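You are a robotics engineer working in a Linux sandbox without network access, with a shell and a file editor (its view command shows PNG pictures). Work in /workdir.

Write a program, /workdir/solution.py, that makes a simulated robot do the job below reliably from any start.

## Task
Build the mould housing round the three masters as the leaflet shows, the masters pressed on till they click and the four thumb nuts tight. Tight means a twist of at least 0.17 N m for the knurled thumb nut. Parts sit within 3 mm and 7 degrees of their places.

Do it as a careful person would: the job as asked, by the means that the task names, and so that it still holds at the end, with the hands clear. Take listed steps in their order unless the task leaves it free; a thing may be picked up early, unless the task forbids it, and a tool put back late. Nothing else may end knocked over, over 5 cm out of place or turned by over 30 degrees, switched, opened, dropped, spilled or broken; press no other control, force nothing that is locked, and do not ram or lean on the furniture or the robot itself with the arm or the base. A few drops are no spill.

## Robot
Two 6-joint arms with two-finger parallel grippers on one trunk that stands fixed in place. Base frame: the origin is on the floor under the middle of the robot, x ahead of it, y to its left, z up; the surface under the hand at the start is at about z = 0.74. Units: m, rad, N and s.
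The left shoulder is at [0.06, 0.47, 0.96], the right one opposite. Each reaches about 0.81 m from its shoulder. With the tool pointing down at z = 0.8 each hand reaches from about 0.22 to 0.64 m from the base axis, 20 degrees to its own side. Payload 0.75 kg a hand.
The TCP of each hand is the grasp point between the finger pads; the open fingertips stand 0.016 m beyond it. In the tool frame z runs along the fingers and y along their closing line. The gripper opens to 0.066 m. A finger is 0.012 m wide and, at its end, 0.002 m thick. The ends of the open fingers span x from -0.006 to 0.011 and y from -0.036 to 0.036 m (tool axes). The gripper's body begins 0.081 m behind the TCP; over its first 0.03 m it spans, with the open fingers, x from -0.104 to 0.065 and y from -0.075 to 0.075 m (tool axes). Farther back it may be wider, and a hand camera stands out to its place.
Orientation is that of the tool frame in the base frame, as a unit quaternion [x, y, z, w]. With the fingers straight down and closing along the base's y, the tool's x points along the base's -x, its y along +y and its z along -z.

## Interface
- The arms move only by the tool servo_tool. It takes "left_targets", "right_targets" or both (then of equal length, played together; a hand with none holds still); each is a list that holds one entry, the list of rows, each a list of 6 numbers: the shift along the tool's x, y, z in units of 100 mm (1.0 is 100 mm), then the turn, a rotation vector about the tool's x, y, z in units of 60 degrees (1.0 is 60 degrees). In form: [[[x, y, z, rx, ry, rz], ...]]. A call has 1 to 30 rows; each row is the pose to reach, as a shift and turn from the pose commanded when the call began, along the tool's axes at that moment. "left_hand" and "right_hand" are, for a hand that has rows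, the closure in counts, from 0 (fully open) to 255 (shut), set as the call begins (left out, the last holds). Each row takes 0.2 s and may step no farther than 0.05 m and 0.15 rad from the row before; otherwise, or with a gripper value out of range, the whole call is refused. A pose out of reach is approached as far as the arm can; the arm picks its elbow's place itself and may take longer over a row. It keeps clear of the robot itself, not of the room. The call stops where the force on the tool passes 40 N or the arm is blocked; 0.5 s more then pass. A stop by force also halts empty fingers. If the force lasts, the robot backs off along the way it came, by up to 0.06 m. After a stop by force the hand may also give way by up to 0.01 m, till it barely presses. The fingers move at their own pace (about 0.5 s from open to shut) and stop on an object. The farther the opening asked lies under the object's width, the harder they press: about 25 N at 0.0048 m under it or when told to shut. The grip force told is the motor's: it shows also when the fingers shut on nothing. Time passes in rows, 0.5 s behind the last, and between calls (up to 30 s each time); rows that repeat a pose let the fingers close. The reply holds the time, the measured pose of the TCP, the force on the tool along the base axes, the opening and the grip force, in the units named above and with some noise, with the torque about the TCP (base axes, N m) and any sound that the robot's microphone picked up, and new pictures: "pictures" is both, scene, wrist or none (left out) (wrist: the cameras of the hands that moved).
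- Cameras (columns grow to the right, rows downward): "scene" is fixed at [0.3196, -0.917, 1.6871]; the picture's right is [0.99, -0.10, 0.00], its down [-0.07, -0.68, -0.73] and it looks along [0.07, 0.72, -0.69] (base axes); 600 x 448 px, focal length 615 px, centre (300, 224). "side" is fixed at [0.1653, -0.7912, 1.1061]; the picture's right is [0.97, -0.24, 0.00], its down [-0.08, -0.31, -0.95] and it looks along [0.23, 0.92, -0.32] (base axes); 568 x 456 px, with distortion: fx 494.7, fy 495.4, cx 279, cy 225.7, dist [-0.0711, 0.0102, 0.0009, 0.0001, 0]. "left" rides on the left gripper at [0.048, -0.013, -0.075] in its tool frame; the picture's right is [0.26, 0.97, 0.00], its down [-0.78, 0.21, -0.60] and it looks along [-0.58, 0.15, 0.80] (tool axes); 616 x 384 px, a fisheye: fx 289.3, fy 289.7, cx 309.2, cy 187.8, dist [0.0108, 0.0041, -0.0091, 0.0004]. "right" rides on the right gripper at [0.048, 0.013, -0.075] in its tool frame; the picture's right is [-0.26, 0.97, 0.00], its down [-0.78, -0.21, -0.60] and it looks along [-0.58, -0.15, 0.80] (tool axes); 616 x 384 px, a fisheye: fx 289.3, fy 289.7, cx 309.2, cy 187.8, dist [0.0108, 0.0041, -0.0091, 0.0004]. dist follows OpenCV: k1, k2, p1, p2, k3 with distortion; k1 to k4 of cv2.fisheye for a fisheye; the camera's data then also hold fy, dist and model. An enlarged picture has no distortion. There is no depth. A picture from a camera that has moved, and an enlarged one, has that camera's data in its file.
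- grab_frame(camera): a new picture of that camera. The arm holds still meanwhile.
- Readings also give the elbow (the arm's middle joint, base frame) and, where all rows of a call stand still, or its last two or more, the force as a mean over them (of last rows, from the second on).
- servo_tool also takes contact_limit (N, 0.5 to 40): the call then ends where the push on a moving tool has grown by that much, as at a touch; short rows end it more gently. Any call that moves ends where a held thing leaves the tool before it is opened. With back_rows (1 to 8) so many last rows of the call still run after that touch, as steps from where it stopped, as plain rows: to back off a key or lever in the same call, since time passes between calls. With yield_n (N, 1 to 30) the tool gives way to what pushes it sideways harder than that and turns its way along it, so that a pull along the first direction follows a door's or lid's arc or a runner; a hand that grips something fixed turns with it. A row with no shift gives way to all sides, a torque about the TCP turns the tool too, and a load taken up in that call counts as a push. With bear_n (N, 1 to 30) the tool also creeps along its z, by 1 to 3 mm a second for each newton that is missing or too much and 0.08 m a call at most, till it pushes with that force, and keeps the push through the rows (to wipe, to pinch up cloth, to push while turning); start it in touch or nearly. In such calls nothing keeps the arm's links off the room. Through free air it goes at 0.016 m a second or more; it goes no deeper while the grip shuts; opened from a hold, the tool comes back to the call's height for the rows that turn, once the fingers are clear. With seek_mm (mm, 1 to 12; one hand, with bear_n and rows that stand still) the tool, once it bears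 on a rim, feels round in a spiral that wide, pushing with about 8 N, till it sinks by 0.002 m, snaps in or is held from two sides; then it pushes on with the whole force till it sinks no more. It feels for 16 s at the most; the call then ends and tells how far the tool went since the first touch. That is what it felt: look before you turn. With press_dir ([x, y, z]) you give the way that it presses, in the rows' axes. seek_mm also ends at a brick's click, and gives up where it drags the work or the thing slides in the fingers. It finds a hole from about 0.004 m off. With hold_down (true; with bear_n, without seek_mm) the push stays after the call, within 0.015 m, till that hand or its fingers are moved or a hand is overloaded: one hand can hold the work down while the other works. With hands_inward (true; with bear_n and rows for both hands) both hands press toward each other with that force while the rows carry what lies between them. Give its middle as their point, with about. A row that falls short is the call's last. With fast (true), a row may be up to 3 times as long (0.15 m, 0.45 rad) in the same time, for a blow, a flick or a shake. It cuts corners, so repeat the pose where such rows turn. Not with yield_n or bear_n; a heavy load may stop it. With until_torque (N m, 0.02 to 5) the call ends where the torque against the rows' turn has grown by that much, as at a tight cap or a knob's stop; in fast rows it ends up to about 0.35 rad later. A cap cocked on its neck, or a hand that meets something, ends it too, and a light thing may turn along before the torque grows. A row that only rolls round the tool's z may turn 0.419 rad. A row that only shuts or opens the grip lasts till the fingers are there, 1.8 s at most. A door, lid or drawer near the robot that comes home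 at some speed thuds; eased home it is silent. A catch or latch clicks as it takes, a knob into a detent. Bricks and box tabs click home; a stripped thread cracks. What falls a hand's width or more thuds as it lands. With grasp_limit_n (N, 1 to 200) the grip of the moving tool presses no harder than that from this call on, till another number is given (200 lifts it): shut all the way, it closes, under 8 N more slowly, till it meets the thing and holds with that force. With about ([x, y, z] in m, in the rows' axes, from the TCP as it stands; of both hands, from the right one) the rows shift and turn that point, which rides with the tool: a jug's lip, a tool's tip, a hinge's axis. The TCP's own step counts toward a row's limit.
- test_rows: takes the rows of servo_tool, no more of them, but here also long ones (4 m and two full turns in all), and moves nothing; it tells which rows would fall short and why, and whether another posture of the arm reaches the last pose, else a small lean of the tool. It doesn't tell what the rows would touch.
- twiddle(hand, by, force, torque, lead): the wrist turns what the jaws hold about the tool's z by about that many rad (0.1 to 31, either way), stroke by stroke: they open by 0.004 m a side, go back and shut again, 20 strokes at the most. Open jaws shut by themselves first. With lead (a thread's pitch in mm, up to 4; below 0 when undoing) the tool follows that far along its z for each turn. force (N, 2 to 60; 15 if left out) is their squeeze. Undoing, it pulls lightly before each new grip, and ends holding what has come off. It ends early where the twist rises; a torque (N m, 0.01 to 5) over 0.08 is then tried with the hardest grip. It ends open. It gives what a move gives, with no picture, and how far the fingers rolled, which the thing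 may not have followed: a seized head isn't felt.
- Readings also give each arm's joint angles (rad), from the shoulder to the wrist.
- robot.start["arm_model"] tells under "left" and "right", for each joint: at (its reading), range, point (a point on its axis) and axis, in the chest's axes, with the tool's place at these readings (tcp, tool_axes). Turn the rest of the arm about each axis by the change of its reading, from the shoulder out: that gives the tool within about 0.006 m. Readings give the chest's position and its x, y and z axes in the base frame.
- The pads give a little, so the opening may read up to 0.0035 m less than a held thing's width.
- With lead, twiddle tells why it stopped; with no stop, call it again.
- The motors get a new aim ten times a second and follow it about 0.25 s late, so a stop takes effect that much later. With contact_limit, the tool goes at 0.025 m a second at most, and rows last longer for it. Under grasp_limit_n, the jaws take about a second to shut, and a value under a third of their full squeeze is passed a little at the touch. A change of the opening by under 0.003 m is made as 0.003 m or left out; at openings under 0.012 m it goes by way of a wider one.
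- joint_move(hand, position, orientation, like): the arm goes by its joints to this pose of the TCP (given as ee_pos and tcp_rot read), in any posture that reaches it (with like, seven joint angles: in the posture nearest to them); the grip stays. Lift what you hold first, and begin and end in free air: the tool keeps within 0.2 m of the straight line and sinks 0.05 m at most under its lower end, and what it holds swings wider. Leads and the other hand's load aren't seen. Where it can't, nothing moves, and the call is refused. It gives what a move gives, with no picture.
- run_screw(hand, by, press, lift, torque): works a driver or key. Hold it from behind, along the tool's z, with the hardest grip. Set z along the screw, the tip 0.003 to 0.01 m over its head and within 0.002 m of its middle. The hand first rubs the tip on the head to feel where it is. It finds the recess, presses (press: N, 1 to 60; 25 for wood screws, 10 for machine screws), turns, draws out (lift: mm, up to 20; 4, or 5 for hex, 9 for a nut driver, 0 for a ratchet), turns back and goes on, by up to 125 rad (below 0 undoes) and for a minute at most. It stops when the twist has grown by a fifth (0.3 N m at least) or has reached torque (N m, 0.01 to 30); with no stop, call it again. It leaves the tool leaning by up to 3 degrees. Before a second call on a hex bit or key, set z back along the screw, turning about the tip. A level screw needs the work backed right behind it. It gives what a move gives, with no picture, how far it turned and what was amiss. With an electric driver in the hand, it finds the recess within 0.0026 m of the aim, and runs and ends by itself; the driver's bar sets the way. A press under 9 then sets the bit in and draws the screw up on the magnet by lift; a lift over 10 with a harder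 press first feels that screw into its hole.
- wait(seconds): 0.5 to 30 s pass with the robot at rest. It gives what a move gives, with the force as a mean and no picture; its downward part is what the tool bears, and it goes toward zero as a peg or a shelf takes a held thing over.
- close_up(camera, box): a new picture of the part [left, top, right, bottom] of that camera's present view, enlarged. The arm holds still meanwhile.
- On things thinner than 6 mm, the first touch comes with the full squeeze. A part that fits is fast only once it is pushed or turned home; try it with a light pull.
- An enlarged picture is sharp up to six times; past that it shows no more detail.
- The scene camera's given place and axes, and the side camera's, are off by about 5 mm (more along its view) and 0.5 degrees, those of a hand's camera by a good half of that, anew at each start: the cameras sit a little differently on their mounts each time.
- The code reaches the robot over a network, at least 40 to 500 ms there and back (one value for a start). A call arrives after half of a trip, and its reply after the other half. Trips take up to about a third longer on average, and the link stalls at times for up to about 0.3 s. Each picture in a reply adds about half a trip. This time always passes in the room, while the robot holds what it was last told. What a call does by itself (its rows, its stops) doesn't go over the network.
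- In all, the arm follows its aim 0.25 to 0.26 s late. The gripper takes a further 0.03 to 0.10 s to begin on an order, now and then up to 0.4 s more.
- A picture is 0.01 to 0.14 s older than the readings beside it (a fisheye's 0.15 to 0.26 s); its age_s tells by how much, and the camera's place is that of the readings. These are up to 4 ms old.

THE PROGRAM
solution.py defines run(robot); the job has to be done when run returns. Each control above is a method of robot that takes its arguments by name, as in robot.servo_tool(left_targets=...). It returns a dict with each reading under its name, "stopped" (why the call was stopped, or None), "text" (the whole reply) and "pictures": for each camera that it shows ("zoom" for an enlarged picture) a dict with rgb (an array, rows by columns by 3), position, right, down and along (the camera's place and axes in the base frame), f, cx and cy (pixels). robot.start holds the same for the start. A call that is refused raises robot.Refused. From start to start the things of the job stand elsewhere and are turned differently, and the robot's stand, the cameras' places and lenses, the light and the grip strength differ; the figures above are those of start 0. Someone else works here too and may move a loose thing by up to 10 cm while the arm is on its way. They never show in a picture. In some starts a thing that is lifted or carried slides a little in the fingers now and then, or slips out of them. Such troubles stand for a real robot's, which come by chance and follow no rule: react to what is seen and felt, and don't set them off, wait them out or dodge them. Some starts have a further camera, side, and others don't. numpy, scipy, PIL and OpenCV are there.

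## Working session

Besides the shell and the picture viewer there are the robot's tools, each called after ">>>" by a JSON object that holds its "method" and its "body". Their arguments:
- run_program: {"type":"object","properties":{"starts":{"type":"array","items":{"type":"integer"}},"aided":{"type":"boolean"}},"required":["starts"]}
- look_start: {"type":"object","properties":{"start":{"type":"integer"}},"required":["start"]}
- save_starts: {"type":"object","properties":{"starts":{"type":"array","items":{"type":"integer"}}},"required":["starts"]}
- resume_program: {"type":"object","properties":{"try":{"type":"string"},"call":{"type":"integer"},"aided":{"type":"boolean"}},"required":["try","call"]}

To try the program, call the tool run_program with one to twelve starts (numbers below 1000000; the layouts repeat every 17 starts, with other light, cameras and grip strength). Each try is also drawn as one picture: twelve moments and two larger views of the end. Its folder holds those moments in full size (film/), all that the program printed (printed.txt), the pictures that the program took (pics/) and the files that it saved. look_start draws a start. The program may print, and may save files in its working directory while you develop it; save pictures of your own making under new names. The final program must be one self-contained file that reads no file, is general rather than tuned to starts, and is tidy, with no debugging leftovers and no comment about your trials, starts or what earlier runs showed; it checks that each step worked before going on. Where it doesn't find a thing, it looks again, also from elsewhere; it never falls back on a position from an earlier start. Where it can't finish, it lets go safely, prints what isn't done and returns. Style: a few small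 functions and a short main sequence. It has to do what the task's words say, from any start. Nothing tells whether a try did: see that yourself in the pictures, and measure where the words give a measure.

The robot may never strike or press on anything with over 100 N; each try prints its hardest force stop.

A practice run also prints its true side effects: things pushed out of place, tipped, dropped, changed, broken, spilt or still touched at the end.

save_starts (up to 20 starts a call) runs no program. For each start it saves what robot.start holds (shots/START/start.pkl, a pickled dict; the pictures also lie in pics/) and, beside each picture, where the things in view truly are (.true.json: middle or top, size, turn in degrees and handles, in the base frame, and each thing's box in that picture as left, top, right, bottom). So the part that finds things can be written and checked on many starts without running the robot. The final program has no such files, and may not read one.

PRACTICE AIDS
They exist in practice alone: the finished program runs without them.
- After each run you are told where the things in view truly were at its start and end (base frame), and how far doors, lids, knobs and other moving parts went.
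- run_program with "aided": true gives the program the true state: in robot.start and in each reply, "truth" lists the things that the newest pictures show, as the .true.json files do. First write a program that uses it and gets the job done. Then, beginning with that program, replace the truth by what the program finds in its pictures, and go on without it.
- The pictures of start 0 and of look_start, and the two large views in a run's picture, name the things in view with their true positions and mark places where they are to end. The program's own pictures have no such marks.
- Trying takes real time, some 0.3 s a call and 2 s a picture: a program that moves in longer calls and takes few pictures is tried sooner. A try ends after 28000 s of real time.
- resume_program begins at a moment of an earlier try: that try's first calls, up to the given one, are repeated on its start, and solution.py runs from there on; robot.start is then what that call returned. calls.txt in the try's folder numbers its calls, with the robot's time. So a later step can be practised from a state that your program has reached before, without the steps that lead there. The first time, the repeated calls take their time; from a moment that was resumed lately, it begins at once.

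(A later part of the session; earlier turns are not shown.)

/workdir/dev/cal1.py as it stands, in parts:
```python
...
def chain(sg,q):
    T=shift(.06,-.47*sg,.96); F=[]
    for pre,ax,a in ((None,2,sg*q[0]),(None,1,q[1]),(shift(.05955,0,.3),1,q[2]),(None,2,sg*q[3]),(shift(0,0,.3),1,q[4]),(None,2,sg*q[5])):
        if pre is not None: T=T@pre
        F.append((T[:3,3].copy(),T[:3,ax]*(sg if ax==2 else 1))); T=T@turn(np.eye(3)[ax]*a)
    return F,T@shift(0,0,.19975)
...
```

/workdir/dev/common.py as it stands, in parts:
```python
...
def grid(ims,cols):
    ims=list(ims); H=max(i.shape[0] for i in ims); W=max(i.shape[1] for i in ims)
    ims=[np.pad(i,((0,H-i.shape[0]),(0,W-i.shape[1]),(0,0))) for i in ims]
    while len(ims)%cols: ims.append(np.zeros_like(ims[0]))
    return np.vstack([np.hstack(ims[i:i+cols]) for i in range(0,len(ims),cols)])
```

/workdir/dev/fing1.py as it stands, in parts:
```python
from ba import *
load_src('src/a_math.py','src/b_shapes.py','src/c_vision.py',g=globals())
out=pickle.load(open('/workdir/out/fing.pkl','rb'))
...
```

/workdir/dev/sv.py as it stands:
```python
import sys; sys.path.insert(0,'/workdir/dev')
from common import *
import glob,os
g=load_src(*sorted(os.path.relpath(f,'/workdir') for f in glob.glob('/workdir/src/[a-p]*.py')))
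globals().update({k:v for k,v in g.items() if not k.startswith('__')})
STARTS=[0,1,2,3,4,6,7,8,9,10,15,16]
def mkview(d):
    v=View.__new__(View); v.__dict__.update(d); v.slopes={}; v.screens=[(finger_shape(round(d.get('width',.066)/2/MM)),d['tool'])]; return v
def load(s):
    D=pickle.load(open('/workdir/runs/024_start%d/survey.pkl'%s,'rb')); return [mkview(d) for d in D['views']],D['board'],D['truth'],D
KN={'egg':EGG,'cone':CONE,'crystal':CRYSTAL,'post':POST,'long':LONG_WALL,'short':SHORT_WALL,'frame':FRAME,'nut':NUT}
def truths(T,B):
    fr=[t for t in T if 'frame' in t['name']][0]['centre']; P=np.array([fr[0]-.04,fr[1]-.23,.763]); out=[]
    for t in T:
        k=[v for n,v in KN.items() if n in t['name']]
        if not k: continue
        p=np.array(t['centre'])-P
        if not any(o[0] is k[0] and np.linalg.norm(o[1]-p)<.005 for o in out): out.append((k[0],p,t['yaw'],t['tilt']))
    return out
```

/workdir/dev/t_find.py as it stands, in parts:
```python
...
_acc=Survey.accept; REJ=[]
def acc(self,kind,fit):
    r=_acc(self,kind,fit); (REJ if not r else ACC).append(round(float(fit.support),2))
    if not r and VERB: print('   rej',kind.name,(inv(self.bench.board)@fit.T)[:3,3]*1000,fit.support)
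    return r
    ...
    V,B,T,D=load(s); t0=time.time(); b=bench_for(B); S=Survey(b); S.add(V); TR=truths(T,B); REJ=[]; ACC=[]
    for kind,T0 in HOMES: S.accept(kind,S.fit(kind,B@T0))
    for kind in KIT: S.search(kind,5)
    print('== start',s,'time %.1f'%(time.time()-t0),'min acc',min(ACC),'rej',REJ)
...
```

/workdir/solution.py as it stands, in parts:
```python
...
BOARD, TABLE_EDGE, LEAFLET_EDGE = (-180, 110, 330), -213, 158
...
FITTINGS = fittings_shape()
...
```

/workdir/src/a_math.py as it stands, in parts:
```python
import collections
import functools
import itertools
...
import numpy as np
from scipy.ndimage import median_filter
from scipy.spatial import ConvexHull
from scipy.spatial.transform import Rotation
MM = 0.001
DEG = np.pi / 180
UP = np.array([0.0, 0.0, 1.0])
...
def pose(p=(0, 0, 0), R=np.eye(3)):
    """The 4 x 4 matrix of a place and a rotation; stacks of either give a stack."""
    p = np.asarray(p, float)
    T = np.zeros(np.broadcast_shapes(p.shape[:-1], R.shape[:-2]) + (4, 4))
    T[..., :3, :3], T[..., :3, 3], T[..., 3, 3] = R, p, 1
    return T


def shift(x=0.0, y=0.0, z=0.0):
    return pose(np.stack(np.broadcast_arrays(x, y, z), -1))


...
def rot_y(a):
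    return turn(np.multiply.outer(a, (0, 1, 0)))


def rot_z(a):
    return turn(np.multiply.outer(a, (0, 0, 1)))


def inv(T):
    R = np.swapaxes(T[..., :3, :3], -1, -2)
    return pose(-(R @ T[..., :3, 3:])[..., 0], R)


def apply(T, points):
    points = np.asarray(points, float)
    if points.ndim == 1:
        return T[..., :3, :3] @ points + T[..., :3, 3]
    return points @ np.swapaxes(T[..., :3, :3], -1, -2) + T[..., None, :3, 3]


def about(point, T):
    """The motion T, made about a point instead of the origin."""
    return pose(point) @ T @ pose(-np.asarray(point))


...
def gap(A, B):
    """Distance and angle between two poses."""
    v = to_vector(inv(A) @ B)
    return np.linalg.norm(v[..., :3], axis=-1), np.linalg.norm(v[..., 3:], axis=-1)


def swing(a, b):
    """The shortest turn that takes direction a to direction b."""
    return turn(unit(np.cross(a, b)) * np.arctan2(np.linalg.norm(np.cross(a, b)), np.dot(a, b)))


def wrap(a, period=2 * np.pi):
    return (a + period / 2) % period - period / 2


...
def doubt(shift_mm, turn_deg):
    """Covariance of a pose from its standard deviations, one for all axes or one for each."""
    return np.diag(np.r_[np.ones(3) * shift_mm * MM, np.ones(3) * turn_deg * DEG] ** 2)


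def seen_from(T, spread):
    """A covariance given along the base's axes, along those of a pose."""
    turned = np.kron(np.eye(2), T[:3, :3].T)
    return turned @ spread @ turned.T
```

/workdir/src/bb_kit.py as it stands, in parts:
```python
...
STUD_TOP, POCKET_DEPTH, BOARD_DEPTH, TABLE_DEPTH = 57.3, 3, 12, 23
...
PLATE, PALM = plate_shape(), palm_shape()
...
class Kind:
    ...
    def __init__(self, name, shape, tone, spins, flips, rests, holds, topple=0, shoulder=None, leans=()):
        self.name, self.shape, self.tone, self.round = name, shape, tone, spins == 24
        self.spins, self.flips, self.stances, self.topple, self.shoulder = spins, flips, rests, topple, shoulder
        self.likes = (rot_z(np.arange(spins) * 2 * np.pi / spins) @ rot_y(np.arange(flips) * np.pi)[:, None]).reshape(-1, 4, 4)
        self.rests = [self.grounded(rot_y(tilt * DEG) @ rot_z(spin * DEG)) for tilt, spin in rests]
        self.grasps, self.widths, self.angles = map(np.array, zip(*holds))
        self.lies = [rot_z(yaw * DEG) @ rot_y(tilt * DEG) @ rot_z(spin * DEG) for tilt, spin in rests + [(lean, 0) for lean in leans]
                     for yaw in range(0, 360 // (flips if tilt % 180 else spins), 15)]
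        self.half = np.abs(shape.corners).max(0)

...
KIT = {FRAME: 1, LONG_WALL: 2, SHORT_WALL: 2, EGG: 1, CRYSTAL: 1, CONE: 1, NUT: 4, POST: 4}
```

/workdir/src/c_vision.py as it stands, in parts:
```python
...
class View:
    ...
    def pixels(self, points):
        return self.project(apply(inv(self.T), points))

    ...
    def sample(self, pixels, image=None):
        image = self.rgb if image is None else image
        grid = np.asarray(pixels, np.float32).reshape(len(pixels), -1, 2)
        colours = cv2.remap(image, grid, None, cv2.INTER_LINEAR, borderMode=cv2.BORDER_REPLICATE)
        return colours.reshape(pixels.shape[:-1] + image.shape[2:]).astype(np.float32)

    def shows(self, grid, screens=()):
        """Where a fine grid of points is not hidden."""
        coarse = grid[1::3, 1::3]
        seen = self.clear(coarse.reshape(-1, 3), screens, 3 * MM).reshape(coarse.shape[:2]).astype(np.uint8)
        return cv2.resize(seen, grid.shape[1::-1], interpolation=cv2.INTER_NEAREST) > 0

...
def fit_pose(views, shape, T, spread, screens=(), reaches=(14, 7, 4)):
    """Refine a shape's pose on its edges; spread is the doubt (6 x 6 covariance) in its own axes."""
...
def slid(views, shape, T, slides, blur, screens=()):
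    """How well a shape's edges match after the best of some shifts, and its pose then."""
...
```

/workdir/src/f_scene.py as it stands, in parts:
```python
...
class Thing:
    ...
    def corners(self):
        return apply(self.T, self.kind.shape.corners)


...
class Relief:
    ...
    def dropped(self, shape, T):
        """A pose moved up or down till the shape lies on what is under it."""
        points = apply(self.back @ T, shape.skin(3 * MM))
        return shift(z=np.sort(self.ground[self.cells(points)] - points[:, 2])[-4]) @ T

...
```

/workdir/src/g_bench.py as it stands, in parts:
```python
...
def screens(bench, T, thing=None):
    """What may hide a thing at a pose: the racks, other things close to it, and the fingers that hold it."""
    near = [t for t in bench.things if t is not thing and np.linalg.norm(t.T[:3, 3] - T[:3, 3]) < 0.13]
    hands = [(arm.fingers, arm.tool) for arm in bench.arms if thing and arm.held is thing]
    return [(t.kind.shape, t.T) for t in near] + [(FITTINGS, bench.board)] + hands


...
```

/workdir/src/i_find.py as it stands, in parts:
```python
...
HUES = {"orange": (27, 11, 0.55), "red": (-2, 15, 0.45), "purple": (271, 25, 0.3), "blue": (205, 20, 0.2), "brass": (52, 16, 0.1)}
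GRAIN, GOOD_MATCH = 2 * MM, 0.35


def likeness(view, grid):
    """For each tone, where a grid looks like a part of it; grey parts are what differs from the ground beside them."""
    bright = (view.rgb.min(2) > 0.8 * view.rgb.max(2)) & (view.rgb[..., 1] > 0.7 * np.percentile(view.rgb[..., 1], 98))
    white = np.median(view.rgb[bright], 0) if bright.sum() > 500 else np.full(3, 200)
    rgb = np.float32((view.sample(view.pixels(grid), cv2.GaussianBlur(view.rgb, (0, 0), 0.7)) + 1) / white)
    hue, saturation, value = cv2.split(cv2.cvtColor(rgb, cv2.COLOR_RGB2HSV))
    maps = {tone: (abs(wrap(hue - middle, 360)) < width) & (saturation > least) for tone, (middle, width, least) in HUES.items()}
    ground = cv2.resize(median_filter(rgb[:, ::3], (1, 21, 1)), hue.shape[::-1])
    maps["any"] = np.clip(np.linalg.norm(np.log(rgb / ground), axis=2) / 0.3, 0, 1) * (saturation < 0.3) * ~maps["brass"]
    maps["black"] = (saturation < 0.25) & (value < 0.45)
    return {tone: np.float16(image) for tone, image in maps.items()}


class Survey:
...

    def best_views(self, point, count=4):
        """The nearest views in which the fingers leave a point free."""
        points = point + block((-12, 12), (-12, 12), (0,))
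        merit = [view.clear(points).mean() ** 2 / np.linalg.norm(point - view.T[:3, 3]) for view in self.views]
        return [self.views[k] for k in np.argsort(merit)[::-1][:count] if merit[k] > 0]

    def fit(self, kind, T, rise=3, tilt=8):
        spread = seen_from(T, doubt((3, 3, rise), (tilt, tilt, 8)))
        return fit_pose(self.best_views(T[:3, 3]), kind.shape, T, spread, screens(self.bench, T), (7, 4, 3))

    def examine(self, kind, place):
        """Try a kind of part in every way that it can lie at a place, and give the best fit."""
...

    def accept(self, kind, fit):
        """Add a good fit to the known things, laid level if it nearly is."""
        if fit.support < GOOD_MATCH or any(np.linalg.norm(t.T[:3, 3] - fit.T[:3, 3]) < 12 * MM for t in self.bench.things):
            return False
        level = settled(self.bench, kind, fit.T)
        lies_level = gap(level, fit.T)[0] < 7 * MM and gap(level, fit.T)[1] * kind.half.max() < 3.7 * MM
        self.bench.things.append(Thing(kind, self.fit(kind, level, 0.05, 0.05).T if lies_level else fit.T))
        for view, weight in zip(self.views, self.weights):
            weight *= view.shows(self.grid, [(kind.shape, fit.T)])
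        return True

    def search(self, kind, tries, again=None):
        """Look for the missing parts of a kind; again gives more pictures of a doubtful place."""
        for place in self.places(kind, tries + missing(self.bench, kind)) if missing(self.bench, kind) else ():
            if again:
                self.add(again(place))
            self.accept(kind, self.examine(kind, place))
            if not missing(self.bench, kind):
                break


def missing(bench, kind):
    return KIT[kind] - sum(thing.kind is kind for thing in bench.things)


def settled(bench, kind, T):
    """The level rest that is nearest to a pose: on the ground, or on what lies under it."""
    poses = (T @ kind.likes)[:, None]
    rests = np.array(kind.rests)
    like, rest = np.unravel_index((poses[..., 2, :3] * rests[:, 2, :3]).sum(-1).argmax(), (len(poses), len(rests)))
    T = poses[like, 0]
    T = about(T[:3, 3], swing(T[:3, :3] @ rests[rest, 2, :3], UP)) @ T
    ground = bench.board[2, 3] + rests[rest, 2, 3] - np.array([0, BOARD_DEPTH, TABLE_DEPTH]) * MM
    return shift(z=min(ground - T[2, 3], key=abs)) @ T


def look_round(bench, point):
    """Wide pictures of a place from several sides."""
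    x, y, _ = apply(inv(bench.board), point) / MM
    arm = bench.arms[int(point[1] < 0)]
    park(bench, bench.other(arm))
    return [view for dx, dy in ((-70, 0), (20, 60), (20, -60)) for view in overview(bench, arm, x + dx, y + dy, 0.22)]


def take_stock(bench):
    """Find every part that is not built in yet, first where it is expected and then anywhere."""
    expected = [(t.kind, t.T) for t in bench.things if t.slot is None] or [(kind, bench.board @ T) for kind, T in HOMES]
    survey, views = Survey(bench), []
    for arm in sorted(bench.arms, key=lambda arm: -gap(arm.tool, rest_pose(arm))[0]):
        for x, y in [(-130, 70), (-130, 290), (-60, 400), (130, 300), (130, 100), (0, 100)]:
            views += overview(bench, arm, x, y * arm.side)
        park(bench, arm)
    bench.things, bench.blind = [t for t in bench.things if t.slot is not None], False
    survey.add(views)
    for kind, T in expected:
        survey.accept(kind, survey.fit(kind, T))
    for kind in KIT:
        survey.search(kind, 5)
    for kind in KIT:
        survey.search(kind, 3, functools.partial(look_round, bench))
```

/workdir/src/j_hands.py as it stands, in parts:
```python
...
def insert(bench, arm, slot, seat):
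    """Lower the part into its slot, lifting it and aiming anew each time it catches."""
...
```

```bash
cd /workdir && python3 - <<'E'
import sys; sys.path.insert(0,'dev'); from ed import *
sub('src/a_math.py','from scipy.ndimage import median_filter\n','')
sub('src/a_math.py','import collections\n','')
f='src/i_find.py'
cut(f,'def likeness','    def best_views','''def likeness(view, grid, grounds):
    """For each tone, where a grid looks like a part of it; grey parts are what differs from the ground round them."""
    bright = (view.rgb.min(2) > 0.8 * view.rgb.max(2)) & (view.rgb[..., 1] > 0.7 * np.percentile(view.rgb[..., 1], 98))
    white = np.median(view.rgb[bright], 0) if bright.sum() > 500 else np.full(3, 200)
    rgb = np.float32((view.sample(view.pixels(grid), cv2.GaussianBlur(view.rgb, (0, 0), 0.7)) + 1) / white)
    hue, saturation, value = cv2.split(cv2.cvtColor(rgb, cv2.COLOR_RGB2HSV))
    maps = {tone: (abs(wrap(hue - middle, 360)) < width) & (saturation > least) for tone, (middle, width, least) in HUES.items()}
    odd, level = np.zeros_like(hue), np.log(rgb)
    for ground in filter(np.any, grounds):
        plain = np.float32(ground & (np.linalg.norm(level - np.median(level[ground], 0), axis=2) < 0.5))[..., None]
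        mean = cv2.blur(level * plain, (51, 51)) / (cv2.blur(plain, (51, 51))[..., None] + 1e-4)
        odd += ground * np.clip(np.linalg.norm(level - mean, axis=2) / 0.4, 0, 1)
    maps["any"] = odd * ((saturation < 0.3) | (abs(hue - 140) < 30)) * ~maps["brass"]
    maps["black"] = (saturation < 0.25) & (value < 0.45)
    maps["brass"] = maps["brass"] + 0.2 * odd
    return {tone: np.float16(image) for tone, image in maps.items()}


class Survey:
    """Wide pictures laid over the ground, in which to look for loose parts."""

    def __init__(self, bench):
        self.bench, self.views, self.weights, self.maps = bench, [], [], []
        x, y = np.mgrid[TABLE_EDGE + 4:200:GRAIN / MM, -500:500:GRAIN / MM]
        self.grid = apply(bench.board, np.dstack([x, y, np.full_like(x, -BOARD_DEPTH)]) * MM)
        outside = np.max([BOARD[0] - x, x - BOARD[1], abs(y) - BOARD[2]], 0)
        self.grounds = outside < -6, outside > 6

    def add(self, views):
        known = [(thing.kind.shape, thing.T) for thing in self.bench.things] + [(FITTINGS, self.bench.board)]
        for view in views:
            seen, distance = view.shows(self.grid, known), np.linalg.norm(self.grid - view.T[:3, 3], axis=2)
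            self.views.append(view)
            self.weights.append(np.float32(seen * sum(self.grounds) * (0.3 / distance) ** 4))
            self.maps.append(likeness(view, self.grid, [seen & ground for ground in self.grounds]))

    def places(self, kind, count):
        """The places that look most like a kind of part, leaving out what known things account for."""
        size, tried = kind.half[:2].max(), np.zeros(self.grid.shape[:2], bool)
        on_plate = (abs(apply(inv(self.bench.plate), self.grid)[..., :2]) < PLATE.corners.max(0)[:2] + 10 * MM).all(2)
        for _ in range(count):
            total = sum(weight * maps[kind.tone] for weight, maps in zip(self.weights, self.maps))
            total, weight = (cv2.GaussianBlur(a, (0, 0), 0.6 * size / GRAIN) for a in (total, sum(self.weights)))
            image = total / (weight + 0.2 + 0.1 * cv2.dilate(weight, np.ones((15, 15)))) * np.where(on_plate, 0.25, 1)
            place = self.grid[np.unravel_index(np.where(tried, -1, image).argmax(), image.shape)]
            tried |= np.linalg.norm(self.grid - place, axis=2) < max(size, 25 * MM)
            yield place

''')
sub(f,'''        level = settled(self.bench, kind, fit.T)
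''','''        level = settled(self.bench, kind, fit.T)
''')
cut(f,'def settled','def look_round','''def settled(bench, kind, T):
    """The level rest, on the plate, the board or the table, that is nearest to a pose."""
    ups = np.array([(T @ like)[:3, :3] @ rest[2, :3] for rest in kind.rests for like in kind.likes])
    T = about(T[:3, 3], swing(ups[ups[:, 2].argmax()], UP)) @ T
    drops = bench.board[2, 3] - np.array([0, BOARD_DEPTH, TABLE_DEPTH]) * MM - apply(T, kind.shape.corners)[:, 2].min()
    return shift(z=min(drops, key=abs)) @ T


''')
sub(f,'def accept(self, kind, fit):','def accept(self, kind, fit, least=SURE_MATCH):')
sub(f,'if fit.support < GOOD_MATCH or','if fit.support < least or')
sub(f,'self.accept(kind, self.examine(kind, place))','self.accept(kind, self.examine(kind, place), GOOD_MATCH if again else SURE_MATCH)')
sub(f,'GRAIN, GOOD_MATCH = 2 * MM, 0.35','GRAIN, GOOD_MATCH, SURE_MATCH = 2 * MM, 0.35, 0.44')
sub('dev/t_find.py',"def acc(self,kind,fit):\n    r=_acc(self,kind,fit)","def acc(self,kind,fit,*a):\n    r=_acc(self,kind,fit,*a)")
E
(V=1 python3 dev/t_find.py 0 1 2 3 4 6 > out/a.txt &  V=1 python3 dev/t_find.py 7 8 9 10 15 16 > out/b.txt; wait); cat out/a.txt out/b.txt
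```

```text
== start 0 time 13.4 min acc 0.5 rej []
  post       at [-214.  -13.  -11.] tilt 90: err [0.3 1.1 0.2] tilt 87
   rej nut [175.045 -39.171 -14.511] 0.2491822185158565
   rej nut [181.056  20.287  -8.776] 0.3460042945179966
   rej post [ 49.813 192.138  14.518] 0.36549818765026654
   rej post [ 34.986 192.286  12.582] 0.2910785059415212
   rej post [176.997 -25.551  -4.989] 0.39761369461623464
   rej post [184.292  -4.897 -11.845] 0.37986067083113645
   rej post [ 40.415 267.803  13.551] 0.1720378455641957
== start 1 time 17.6 min acc 0.46 rej [0.25, 0.35, 0.37, 0.29, 0.4, 0.38, 0.17]
== start 2 time 11.9 min acc 0.48 rej []
  nut        at [-193. -191.  -12.] tilt 55: err [-0.6  0.4 -0.3] tilt 54
   rej post [ 49.248 175.204  11.549] 0.2794259341676308
   rej post [ 35.87  186.249   9.793] 0.3224442901464911
   rej post [-82.247 381.375 -10.628] 0.3992755650366007
   rej post [-82.282 381.401 -10.673] 0.3984493738160497
   rej post [ 48.501 277.601  10.016] 0.28099477443097604
   rej post [ 29.325 277.19    7.354] 0.37903846346971365
== start 3 time 15.1 min acc 0.49 rej [0.28, 0.32, 0.4, 0.4, 0.28, 0.38]
  post       at [-82. 381. -11.] tilt 90: err [96.5 10.5 -0.1] tilt 90
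   rej post [ 50.82  187.162  15.561] 0.2647551354508141
   rej post [ 30.165 276.915   9.447] 0.2649178556402541
== start 4 time 14.1 min acc 0.47 rej [0.26, 0.26]
  short wall at [ -85. -225.   10.] tilt 0: err [-2.2 -2.3  0. ] tilt 0
  nut        at [-183. -294.   -6.] tilt 0: err [-1.  -0.9  2.1] tilt 21
  nut        at [  23. -351.  -11.] tilt 90: err [-2.7 -3.7  0.3] tilt 90
   rej post [ 49.185 186.613  12.458] 0.2512285325749763
   rej post [ 35.171 192.824   9.172] 0.30512018708469457
   rej post [ 29.683 277.295   9.444] 0.3358006771563608
== start 6 time 14.3 min acc 0.47 rej [0.25, 0.31, 0.34]
   rej post [ 191.816 -162.328  -13.751] 0.43598776054858274
   rej post [ 48.418 186.38   12.675] 0.28683330634895915
   rej post [ 31.029 191.653  14.414] 0.2662724994470218
   rej post [ 187.168 -179.133  -13.092] 0.4038068380513673
   rej post [ 27.732 265.548  12.449] 0.26434236579125975
== start 7 time 18.2 min acc 0.52 rej [0.44, 0.29, 0.27, 0.4, 0.26]
  nut        at [  27. -351.  -14.] tilt 32: err [ 0.3  0.5 -0.1] tilt 34
   rej post [ 49.896 186.969  12.76 ] 0.3085661110447129
   rej post [ 35.331 186.142  10.467] 0.3032659344584435
   rej post [ 29.345 276.856   9.878] 0.3118471140394262
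== start 8 time 14.1 min acc 0.54 rej [0.31, 0.3, 0.31]
  nut        at [128.  80. -11.] tilt 90: err [3.6 1.2 0.3] tilt 90
  nut        at [  -9. -350.  -14.] tilt 26: err [0.2 0.3 0.3] tilt 30
   rej post [-131.431  378.961   -2.337] 0.2604380757649726
   rej post [ 47.839 192.43   14.224] 0.34334015269669416
   rej post [ 38.56  191.548  15.772] 0.3115702880738649
   rej post [-126.237  367.826    1.66 ] 0.2500762261224413
   rej post [ 26.214 265.661  14.675] 0.2742505409438752
   rej post [ 42.195 272.078  17.953] 0.1862118402114364
== start 9 time 15.2 min acc 0.45 rej [0.26, 0.34, 0.31, 0.25, 0.27, 0.19]
  post       at [-125.  378.  -11.] tilt 90: err [ 95.7 -22.5  11.9] tilt 0
  nut        at [ -24. -350.  -14.] tilt 29: err [-0.7 -1.  -1.6] tilt 31
   rej post [ 50.544 174.651  12.191] 0.2826409460442694
   rej post [-140.66   340.517    8.884] 0.3954444552508355
== start 10 time 13.8 min acc 0.5 rej [0.28, 0.4]
   rej nut [198.    -29.608 -11.237] 0.29002807248294926
   rej post [ 33.074 191.815  12.645] 0.2706908506542663
   rej post [ 32.617 187.884  12.6  ] 0.27418543093677955
== start 15 time 15.1 min acc 0.48 rej [0.29, 0.27, 0.27]
   rej post [ 48.735 186.773  14.208] 0.23391437600578976
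== start 16 time 12.7 min acc 0.44 rej [0.23]
```

```bash
cd /workdir && python3 - <<'E'
import sys; sys.path.insert(0,'dev'); from ed import *
f='src/i_find.py'
sub(f,'(weight + 0.2 + 0.1 * cv2.dilate(weight, np.ones((15, 15))))','(weight + 0.2 + 0.2 * cv2.dilate(weight, np.ones((41, 41))))')
cut(f,'    def fit(self','def missing','''    def fit(self, kind, T):
        """Refine a pose; one that is nearly level is made so, and counts a little more."""
        views, covers = self.best_views(T[:3, 3]), screens(self.bench, T)
        fit = fit_pose(views, kind.shape, T, doubt(3, 8), covers, (7, 4, 3))
        level = settled(self.bench, kind, fit.T)
        rise, tilt = gap(level, fit.T)
        if rise < 7 * MM and tilt * kind.half.max() < 3.7 * MM:
            fit.T = fit_pose(views, kind.shape, level, seen_from(level, doubt((3, 3, 0.05), (0.05, 0.05, 8))), covers, (4, 3)).T
            fit.support += 0.05
        return fit

    def examine(self, kind, place):
        """Try a kind of part in every way that it can lie at a place, and give the best fit."""
        views, relief, covers = self.best_views(place), self.bench.relief(), screens(self.bench, pose(place))
        slides = np.mgrid[-8:9, -8:9, 0:1].reshape(3, -1).T * max(2 * MM, kind.half.max() / 20)
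        tries = [sorted((slid(views, kind.shape, relief.dropped(kind.shape, pose(place) @ T), slides, 2, covers) for T in lies),
                        key=lambda option: -option[0])[:2] for lies in kind.lies]
        tries = sorted(itertools.chain(*tries), key=lambda option: -option[0])[:5]
        tries = [slid(views, kind.shape, relief.dropped(kind.shape, T), slides / 2, 1, covers)[1] for _, T in tries]
        return max((self.fit(kind, T) for T in tries), key=lambda fit: fit.support)

    def accept(self, kind, fit, least=SURE_MATCH):
        if fit.support < least or any(gap(thing.T, fit.T)[0] < 12 * MM for thing in self.bench.things):
            return False
        self.bench.things.append(Thing(kind, fit.T))
        for view, weight in zip(self.views, self.weights):
            weight *= view.shows(self.grid, [(kind.shape, fit.T)])
        return True

    def search(self, kind, again):
        """Look for the missing parts of a kind; again gives more pictures of a doubtful place."""
        doubtful = []
        for place in self.places(kind, missing(self.bench, kind) + 5):
            if not missing(self.bench, kind):
                return
            fit = self.examine(kind, place)
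            if not self.accept(kind, fit):
                doubtful.append((fit.support - 0.02 * len(doubtful), fit.T[:3, 3]))
        for _, place in sorted(doubtful, key=lambda option: -option[0]):
            if missing(self.bench, kind):
                self.add(again(place))
                self.accept(kind, self.examine(kind, place), FAIR_MATCH)


''')
sub(f,'GRAIN, GOOD_MATCH, SURE_MATCH = 2 * MM, 0.35, 0.44','GRAIN, GOOD_MATCH, FAIR_MATCH, SURE_MATCH = 2 * MM, 0.35, 0.45, 0.53')
cut(f,'    for kind, T in expected:',None,'''    for kind, T in expected:
        survey.accept(kind, survey.fit(kind, T), FAIR_MATCH)
    for kind in KIT:
        survey.search(kind, functools.partial(look_round, bench))
''')
sub('src/bb_kit.py','''        self.lies = [rot_z(yaw * DEG) @ rot_y(tilt * DEG) @ rot_z(spin * DEG) for tilt, spin in rests + [(lean, 0) for lean in leans]
                     for yaw in range(0, 360 // (flips if tilt % 180 else spins), 15)]''','''        self.lies = [rot_z(np.arange(0, 360 // (flips if tilt % 180 else spins), 15) * DEG) @ rot_y(tilt * DEG) @ rot_z(spin * DEG)
                     for tilt, spin in rests + [(lean, 0) for lean in leans]]''')
sub('dev/t_find.py',"S.fit(kind,B@T0))","S.fit(kind,B@T0),FAIR_MATCH)")
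sub('dev/t_find.py',"S.search(kind,5)","S.search(kind,lambda p:(print('   again',kind.name,apply(inv(B),p)*1000),[])[1])")
E
(python3 dev/t_find.py 0 1 2 3 4 6 > out/a.txt &  python3 dev/t_find.py 7 8 9 10 15 16 > out/b.txt; wait); cat out/a.txt out/b.txt
```

```text
== start 0 time 15.2 min acc 0.55 rej []
== start 1 time 17.9 min acc 0.51 rej [0.3, 0.35, 0.4, 0.39, 0.37]
   again nut [-193.63  -190.636  -12.337]
== start 2 time 21.9 min acc 0.48 rej [0.48, 0.39, 0.19, 0.18, 0.27, 0.22]
  nut        at [-193. -191.  -12.] tilt 55: err [-0.6  0.4 -0.4] tilt 55
   again post [-82.785 381.389 -11.128]
   again post [-82.785 381.406 -11.128]
   again post [ 35.87  186.249   9.793]
   again post [ 49.214 175.013  11.101]
   again post [ 28.239 264.441  11.875]
   again post [-118.589  220.086   57.378]
== start 3 time 23.0 min acc 0.54 rej [0.45, 0.45, 0.28, 0.32, 0.22, 0.32, 0.45, 0.45, 0.31, 0.32, 0.32, 0.29]
  post       at [-82. 381. -11.] tilt 90: err [96.5 10.5 -0.1] tilt 90
   again nut [  20.35  -354.935  -10.701]
== start 4 time 20.9 min acc 0.51 rej [0.52, 0.38, 0.3, 0.24, 0.26, 0.27]
  short wall at [ -85. -225.   10.] tilt 0: err [-2.2 -2.3  0. ] tilt 0
  nut        at [  23. -351.  -11.] tilt 90: err [-2.7 -3.7  0.3] tilt 90
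== start 6 time 11.7 min acc 0.52 rej []
== start 7 time 16.9 min acc 0.63 rej [0.49, 0.44, 0.29]
  nut        at [  27. -351.  -14.] tilt 32: err [ 0.3  0.5 -0.1] tilt 34
== start 8 time 14.4 min acc 0.59 rej [0.29, 0.35]
  nut        at [128.  80. -11.] tilt 90: err [3.6 1.2 0.3] tilt 90
  nut        at [  -9. -350.  -14.] tilt 26: err [0.2 0.3 0.3] tilt 30
   again crystal [-98.035  70.192  -0.749]
   again post [-63.946 250.133  11.873]
   again post [-127.718  378.383   -8.786]
== start 9 time 22.9 min acc 0.49 rej [0.5, 0.37, 0.5, 0.5, 0.37, 0.3, 0.51, 0.48, 0.34, 0.31, 0.3, 0.48, 0.51]
  post       at [-125.  378.  -11.] tilt 90: err [-2.5  0.5  2.4] tilt 80
  nut        at [ -24. -350.  -14.] tilt 29: err [-0.7 -0.9 -1.5] tilt 32
== start 10 time 14.7 min acc 0.55 rej [0.4, 0.33]
== start 15 time 14.4 min acc 0.53 rej [0.32]
   again crystal [-135.847  100.24     5.989]
== start 16 time 17.6 min acc 0.49 rej [0.49, 0.49, 0.49, 0.49, 0.49, 0.49, 0.29]
  nut        at [  32. -352.  -11.] tilt 90: err [-1.3 -2.8  0.3] tilt 90
```

```bash
cd /workdir && cat exp/e11.py exp/e12.py exp/e10.py exp/e7.py; tail -c 1800 runs/023_start5/printed.txt; grep -h "sup" runs/01[4-6]_start5/printed.txt | sed -E 's/^[0-9]+ //; s/fit \[[^]]*\]//; s/change.*//' | awk '{printf "%s; ", $0}' | tr -s ' '
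```

```text
def run(robot):
    bench=load_state(robot,'/workdir/runs/018_start5/state.pkl'); L,R=bench.arms
    arm=R; arm.aim=arm.reading()
    try:
        S=leaflet(); N=[t for t in bench.things if t.kind is NUT]
        n0=min(N,key=lambda t:-t.T[2,3]); n0.slot=0; n0.T=bench.plate@shift(-.045,-.075,.0575)
        for t in bench.things:
            if t.kind is FRAME: t.slot=0
        Approach(arm,arm.tool).swoop(40*MM); arm.zero(); arm.grip(40*MM)
        track_plate(bench,arm,n0.T[:3,3],4); print(tr_all(bench))
        n=min(N,key=lambda t:np.linalg.norm(t.T[:2,3]-(.315,-.022)))
        arm=install(bench,n,S[12]); print(rel(bench,arm.tool@arm.hold),tr_all(bench))
        let_go(bench,arm); n.slot=0; sight(bench,arm,n,doubt((1.5,1.5,1),(1,1,.01)))
        for a in bench.arms:
            m,arc=stroke_arc(bench,a,n); print(a.name,m,None if arc is None else (len(arc),np.arccos(-arc[0,2,2])/DEG))
        P=pose(n.T[:3,3]+25*MM*UP)@arc
        print(arm.joints(P[::3]))
        travel(bench,arm,P[0],38*MM)
        for rep in range(2):
            for Q in (P,P[::-1]):
                for part in np.array_split(Q[1:],5):
                    arm.follow(part); print(err(arm,part[-1]),arm.reply[arm.name+'_force'],arm.reply[arm.name+'_moment'])
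                print()
        for rep in range(2):
            for Q in (P,P[::-1]):
                arm.follow(Q[1:]); print(err(arm,Q[-1]),arm.reply[arm.name+'_force'],arm.reply[arm.name+'_moment'])
    finally: dump(bench)
def run(robot):
    bench=load_state(robot,'/workdir/runs/022_start5/state.pkl'); L,R=bench.arms
    try:
        n=max([t for t in bench.things if t.kind is NUT],key=lambda t:t.T[2,3])
        m,arc=stroke_arc(bench,R,n); print(len(arc))
        screw_down(bench,R,n,arc)
    finally: dump(bench)
def tr_all(bench,tag=''):
    r=bench.robot.grab_frame(camera='scene'); return [(np.round((np.array(t['centre'])-TRUEPLATE[:3,3])*1000).tolist(),t['yaw']) for t in r['truth'] if ('nut' in t['name'] and t['centre'][2]>.8) or 'frame' in t['name']]
def run(robot):
    bench=load_state(robot,'/workdir/runs/018_start5/state.pkl'); L,R=bench.arms
    arm=R; arm.aim=arm.reading(); q0=arm.joints(arm.tool)[5]; tot=0
    for d in [2]*14+[4]*8+[8]*4+[-2]*5:
        tot+=d
        arm.take(robot.servo_tool(right_targets=[[[0,0,0,0,0,d/60]]*3]))
        r=arm.reply
        print(tot,'q6 %.1f'%((arm.joints(arm.tool)[5]-q0)/DEG),'Mz',r['right_moment'][2],'w',r['right_width'],r['stopped'],arm.heard,tr_all(bench) if tot%4==0 else '')
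    print(r['text'])
def run(robot):
    bench=load_state(robot,'/workdir/runs/015_start5/state.pkl'); L,R=bench.arms
    try:
        S=leaflet()
        F=[t for t in bench.things if t.kind is FRAME][0]
        print(rel(bench,F.T))
        install(bench,F,S[11])
        N=[t for t in bench.things if t.kind is NUT]
        for n in N: print(rel(bench,n.T))
        n=min(N,key=lambda t:np.linalg.norm(t.T[:2,3]-(.416,-.287)))
        s=S[14]; print(v6(s.T))
        arm=install(bench,n,s)
        say(arm,'after insert'); print(rel(bench,arm.tool@arm.hold)); truth(bench,arm,n)
    finally: dump(bench)
0.53 -0.47 -4.29] [ 0.09 -0.77 -0.4 ] [ 0.83 -1.52 -0.3 ] tw 0.21 w 23.8 [ 0.8  -1.58 -0.28] tw 0.20 w 23.5 [ 1.14 -1.51 -0.2 ] tw 0.10 w 23.5 [ 1.28 -1.55 -0.08] tw 0.08 w 23.0 [ 1.13 -1.89 -0.15] tw -0.02 w 22.5 WRENCH -0.012 [([-4.0, -5.0, 48.0], -93.0), ([38.0, -82.0, 57.0], -171.0), ([-52.0, -80.0, 57.0], -56.0)]
  regrip [-0.97  0.82 -0.09] [ 0.78 -0.27  0.07] tw 0.52 w 22.5 turned 2079 [([-5.0, -6.0, 48.0], -93.0), ([37.0, -83.0, 57.0], 178.0), ([-52.0, -80.0, 57.0], -56.0)]
  regrip [-1.19 -0.48 -1.47] [-0.27 -1.82 -1.68] tw 0.24 w 23.5 [-0.13 -1.96 -1.58] tw 0.33 w 23.8 [-0.47 -2.21 -1.55] tw 0.31 w 23.8 [-0.43 -2.35 -1.44] tw 0.22 w 23.8 [-0.28 -2.29 -1.31] tw 0.15 w 23.8 WRENCH 0.152 [([-5.0, -5.0, 48.0], -93.0), ([37.0, -83.0, 57.0], 177.0), ([-53.0, -79.0, 57.0], -57.0)]
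  regrip [-1.91 -0.17 -1.27] [0.23 1.23 2.37] [-1.84 -0.77 -4.37] [-0.1  -0.19 -1.5 ] tw 0.49 w 22.2 turned 2134 [([-5.0, -6.0, 48.0], -93.0), ([36.0, -83.0, 57.0], 176.0), ([-53.0, -79.0, 57.0], -57.0)]
  regrip [ 0.48 -1.28 -2.1 ] [ 0.17 -1.58 -2.  ] [ 0.18 -1.38 -1.6 ] [ 0.33 -1.12 -1.4 ] tw 0.38 w 23.5 [ 0.17 -1.56 -1.29] tw 0.34 w 23.8 [-0.67 -2.31 -1.23] tw 0.37 w 23.8 [-0.13 -2.15 -1.14] tw 0.28 w 23.8 [-0.17 -2.19 -1.22] tw 0.19 w 23.8 WRENCH 0.190 [([-6.0, -6.0, 48.0], -93.0), ([35.0, -84.0, 57.0], 175.0), ([-55.0, -79.0, 57.0], -57.0)]
  regrip [-1.6  -0.46  0.62] [-0.34 -0.32  0.8 ] tw 0.37 w 23.0 [ 0.1  -0.15  0.89] tw 0.40 w 23.2 [1.16 0.1  0.89] tw 0.36 w 23.5 [ 1.41 -0.24  1.01] tw 0.31 w 23.5 [ 1.95 -0.59  1.12] tw 0.06 w 23.0 WRENCH 0.176 [([-7.0, -6.0, 48.0], -94.0), ([34.0, -84.0, 57.0], 173.0), ([-56.0, -79.0, 57.0], -57.0)]
1 nut  fit [ 38.46 -80.76  62.47  -0.01   1.11  44.11] sup 0.08 88 change [-0.55 -1.36  0.56  0.33  0.14 -0.  ]
   truth [ 34. -84.  57. 173.   0.]
cone sup 0.52 72 ; cone held sup 0.56 62 ; cone held sup 0.45 61 ; cone sup 0.47 72 ; post sup 0.56 487 ; post held sup 0.61 424 ; post held sup 0.61 422 ; post sup 0.58 486 ; post sup 0.63 337 ; post held sup 0.59 385 ; post held sup 0.63 383 ; post sup 0.63 432 ; post sup 0.65 182 ; post held sup 0.65 208 ; post held sup 0.68 206 ; post sup 0.64 212 ; post sup 0.64 250 ; post sup 0.57 374 ; post held sup 0.67 232 ; post held sup 0.70 235 ; post sup 0.71 249 ; post sup 0.68 239 ; long wall sup 0.68 290 ; long wall held sup 0.68 125 ; long wall held sup 0.56 126 ; long wall sup 0.61 263 ; long wall sup 0.73 178 ; long wall held sup 0.68 109 ; long wall held sup 0.57 109 ; long wall sup 0.64 222 ; short wall sup 0.67 195 ; short wall held sup 0.60 102 ; short wall held sup 0.67 102 ; short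 wall sup 0.60 179 ; short wall held sup 0.63 73 ; short wall held sup 0.56 73 ; short wall sup 0.55 150 ; short wall sup 0.69 167 ; short wall held sup 0.68 86 ; short wall held sup 0.53 87 ; short wall sup 0.55 143 ; frame sup 0.65 384 ; frame held sup 0.77 353 ; frame held sup 0.83 353 ; frame sup 0.86 388 ; nut sup 0.57 88 ; nut held sup 0.81 60 ; nut held sup 0.69 60 ; 
```

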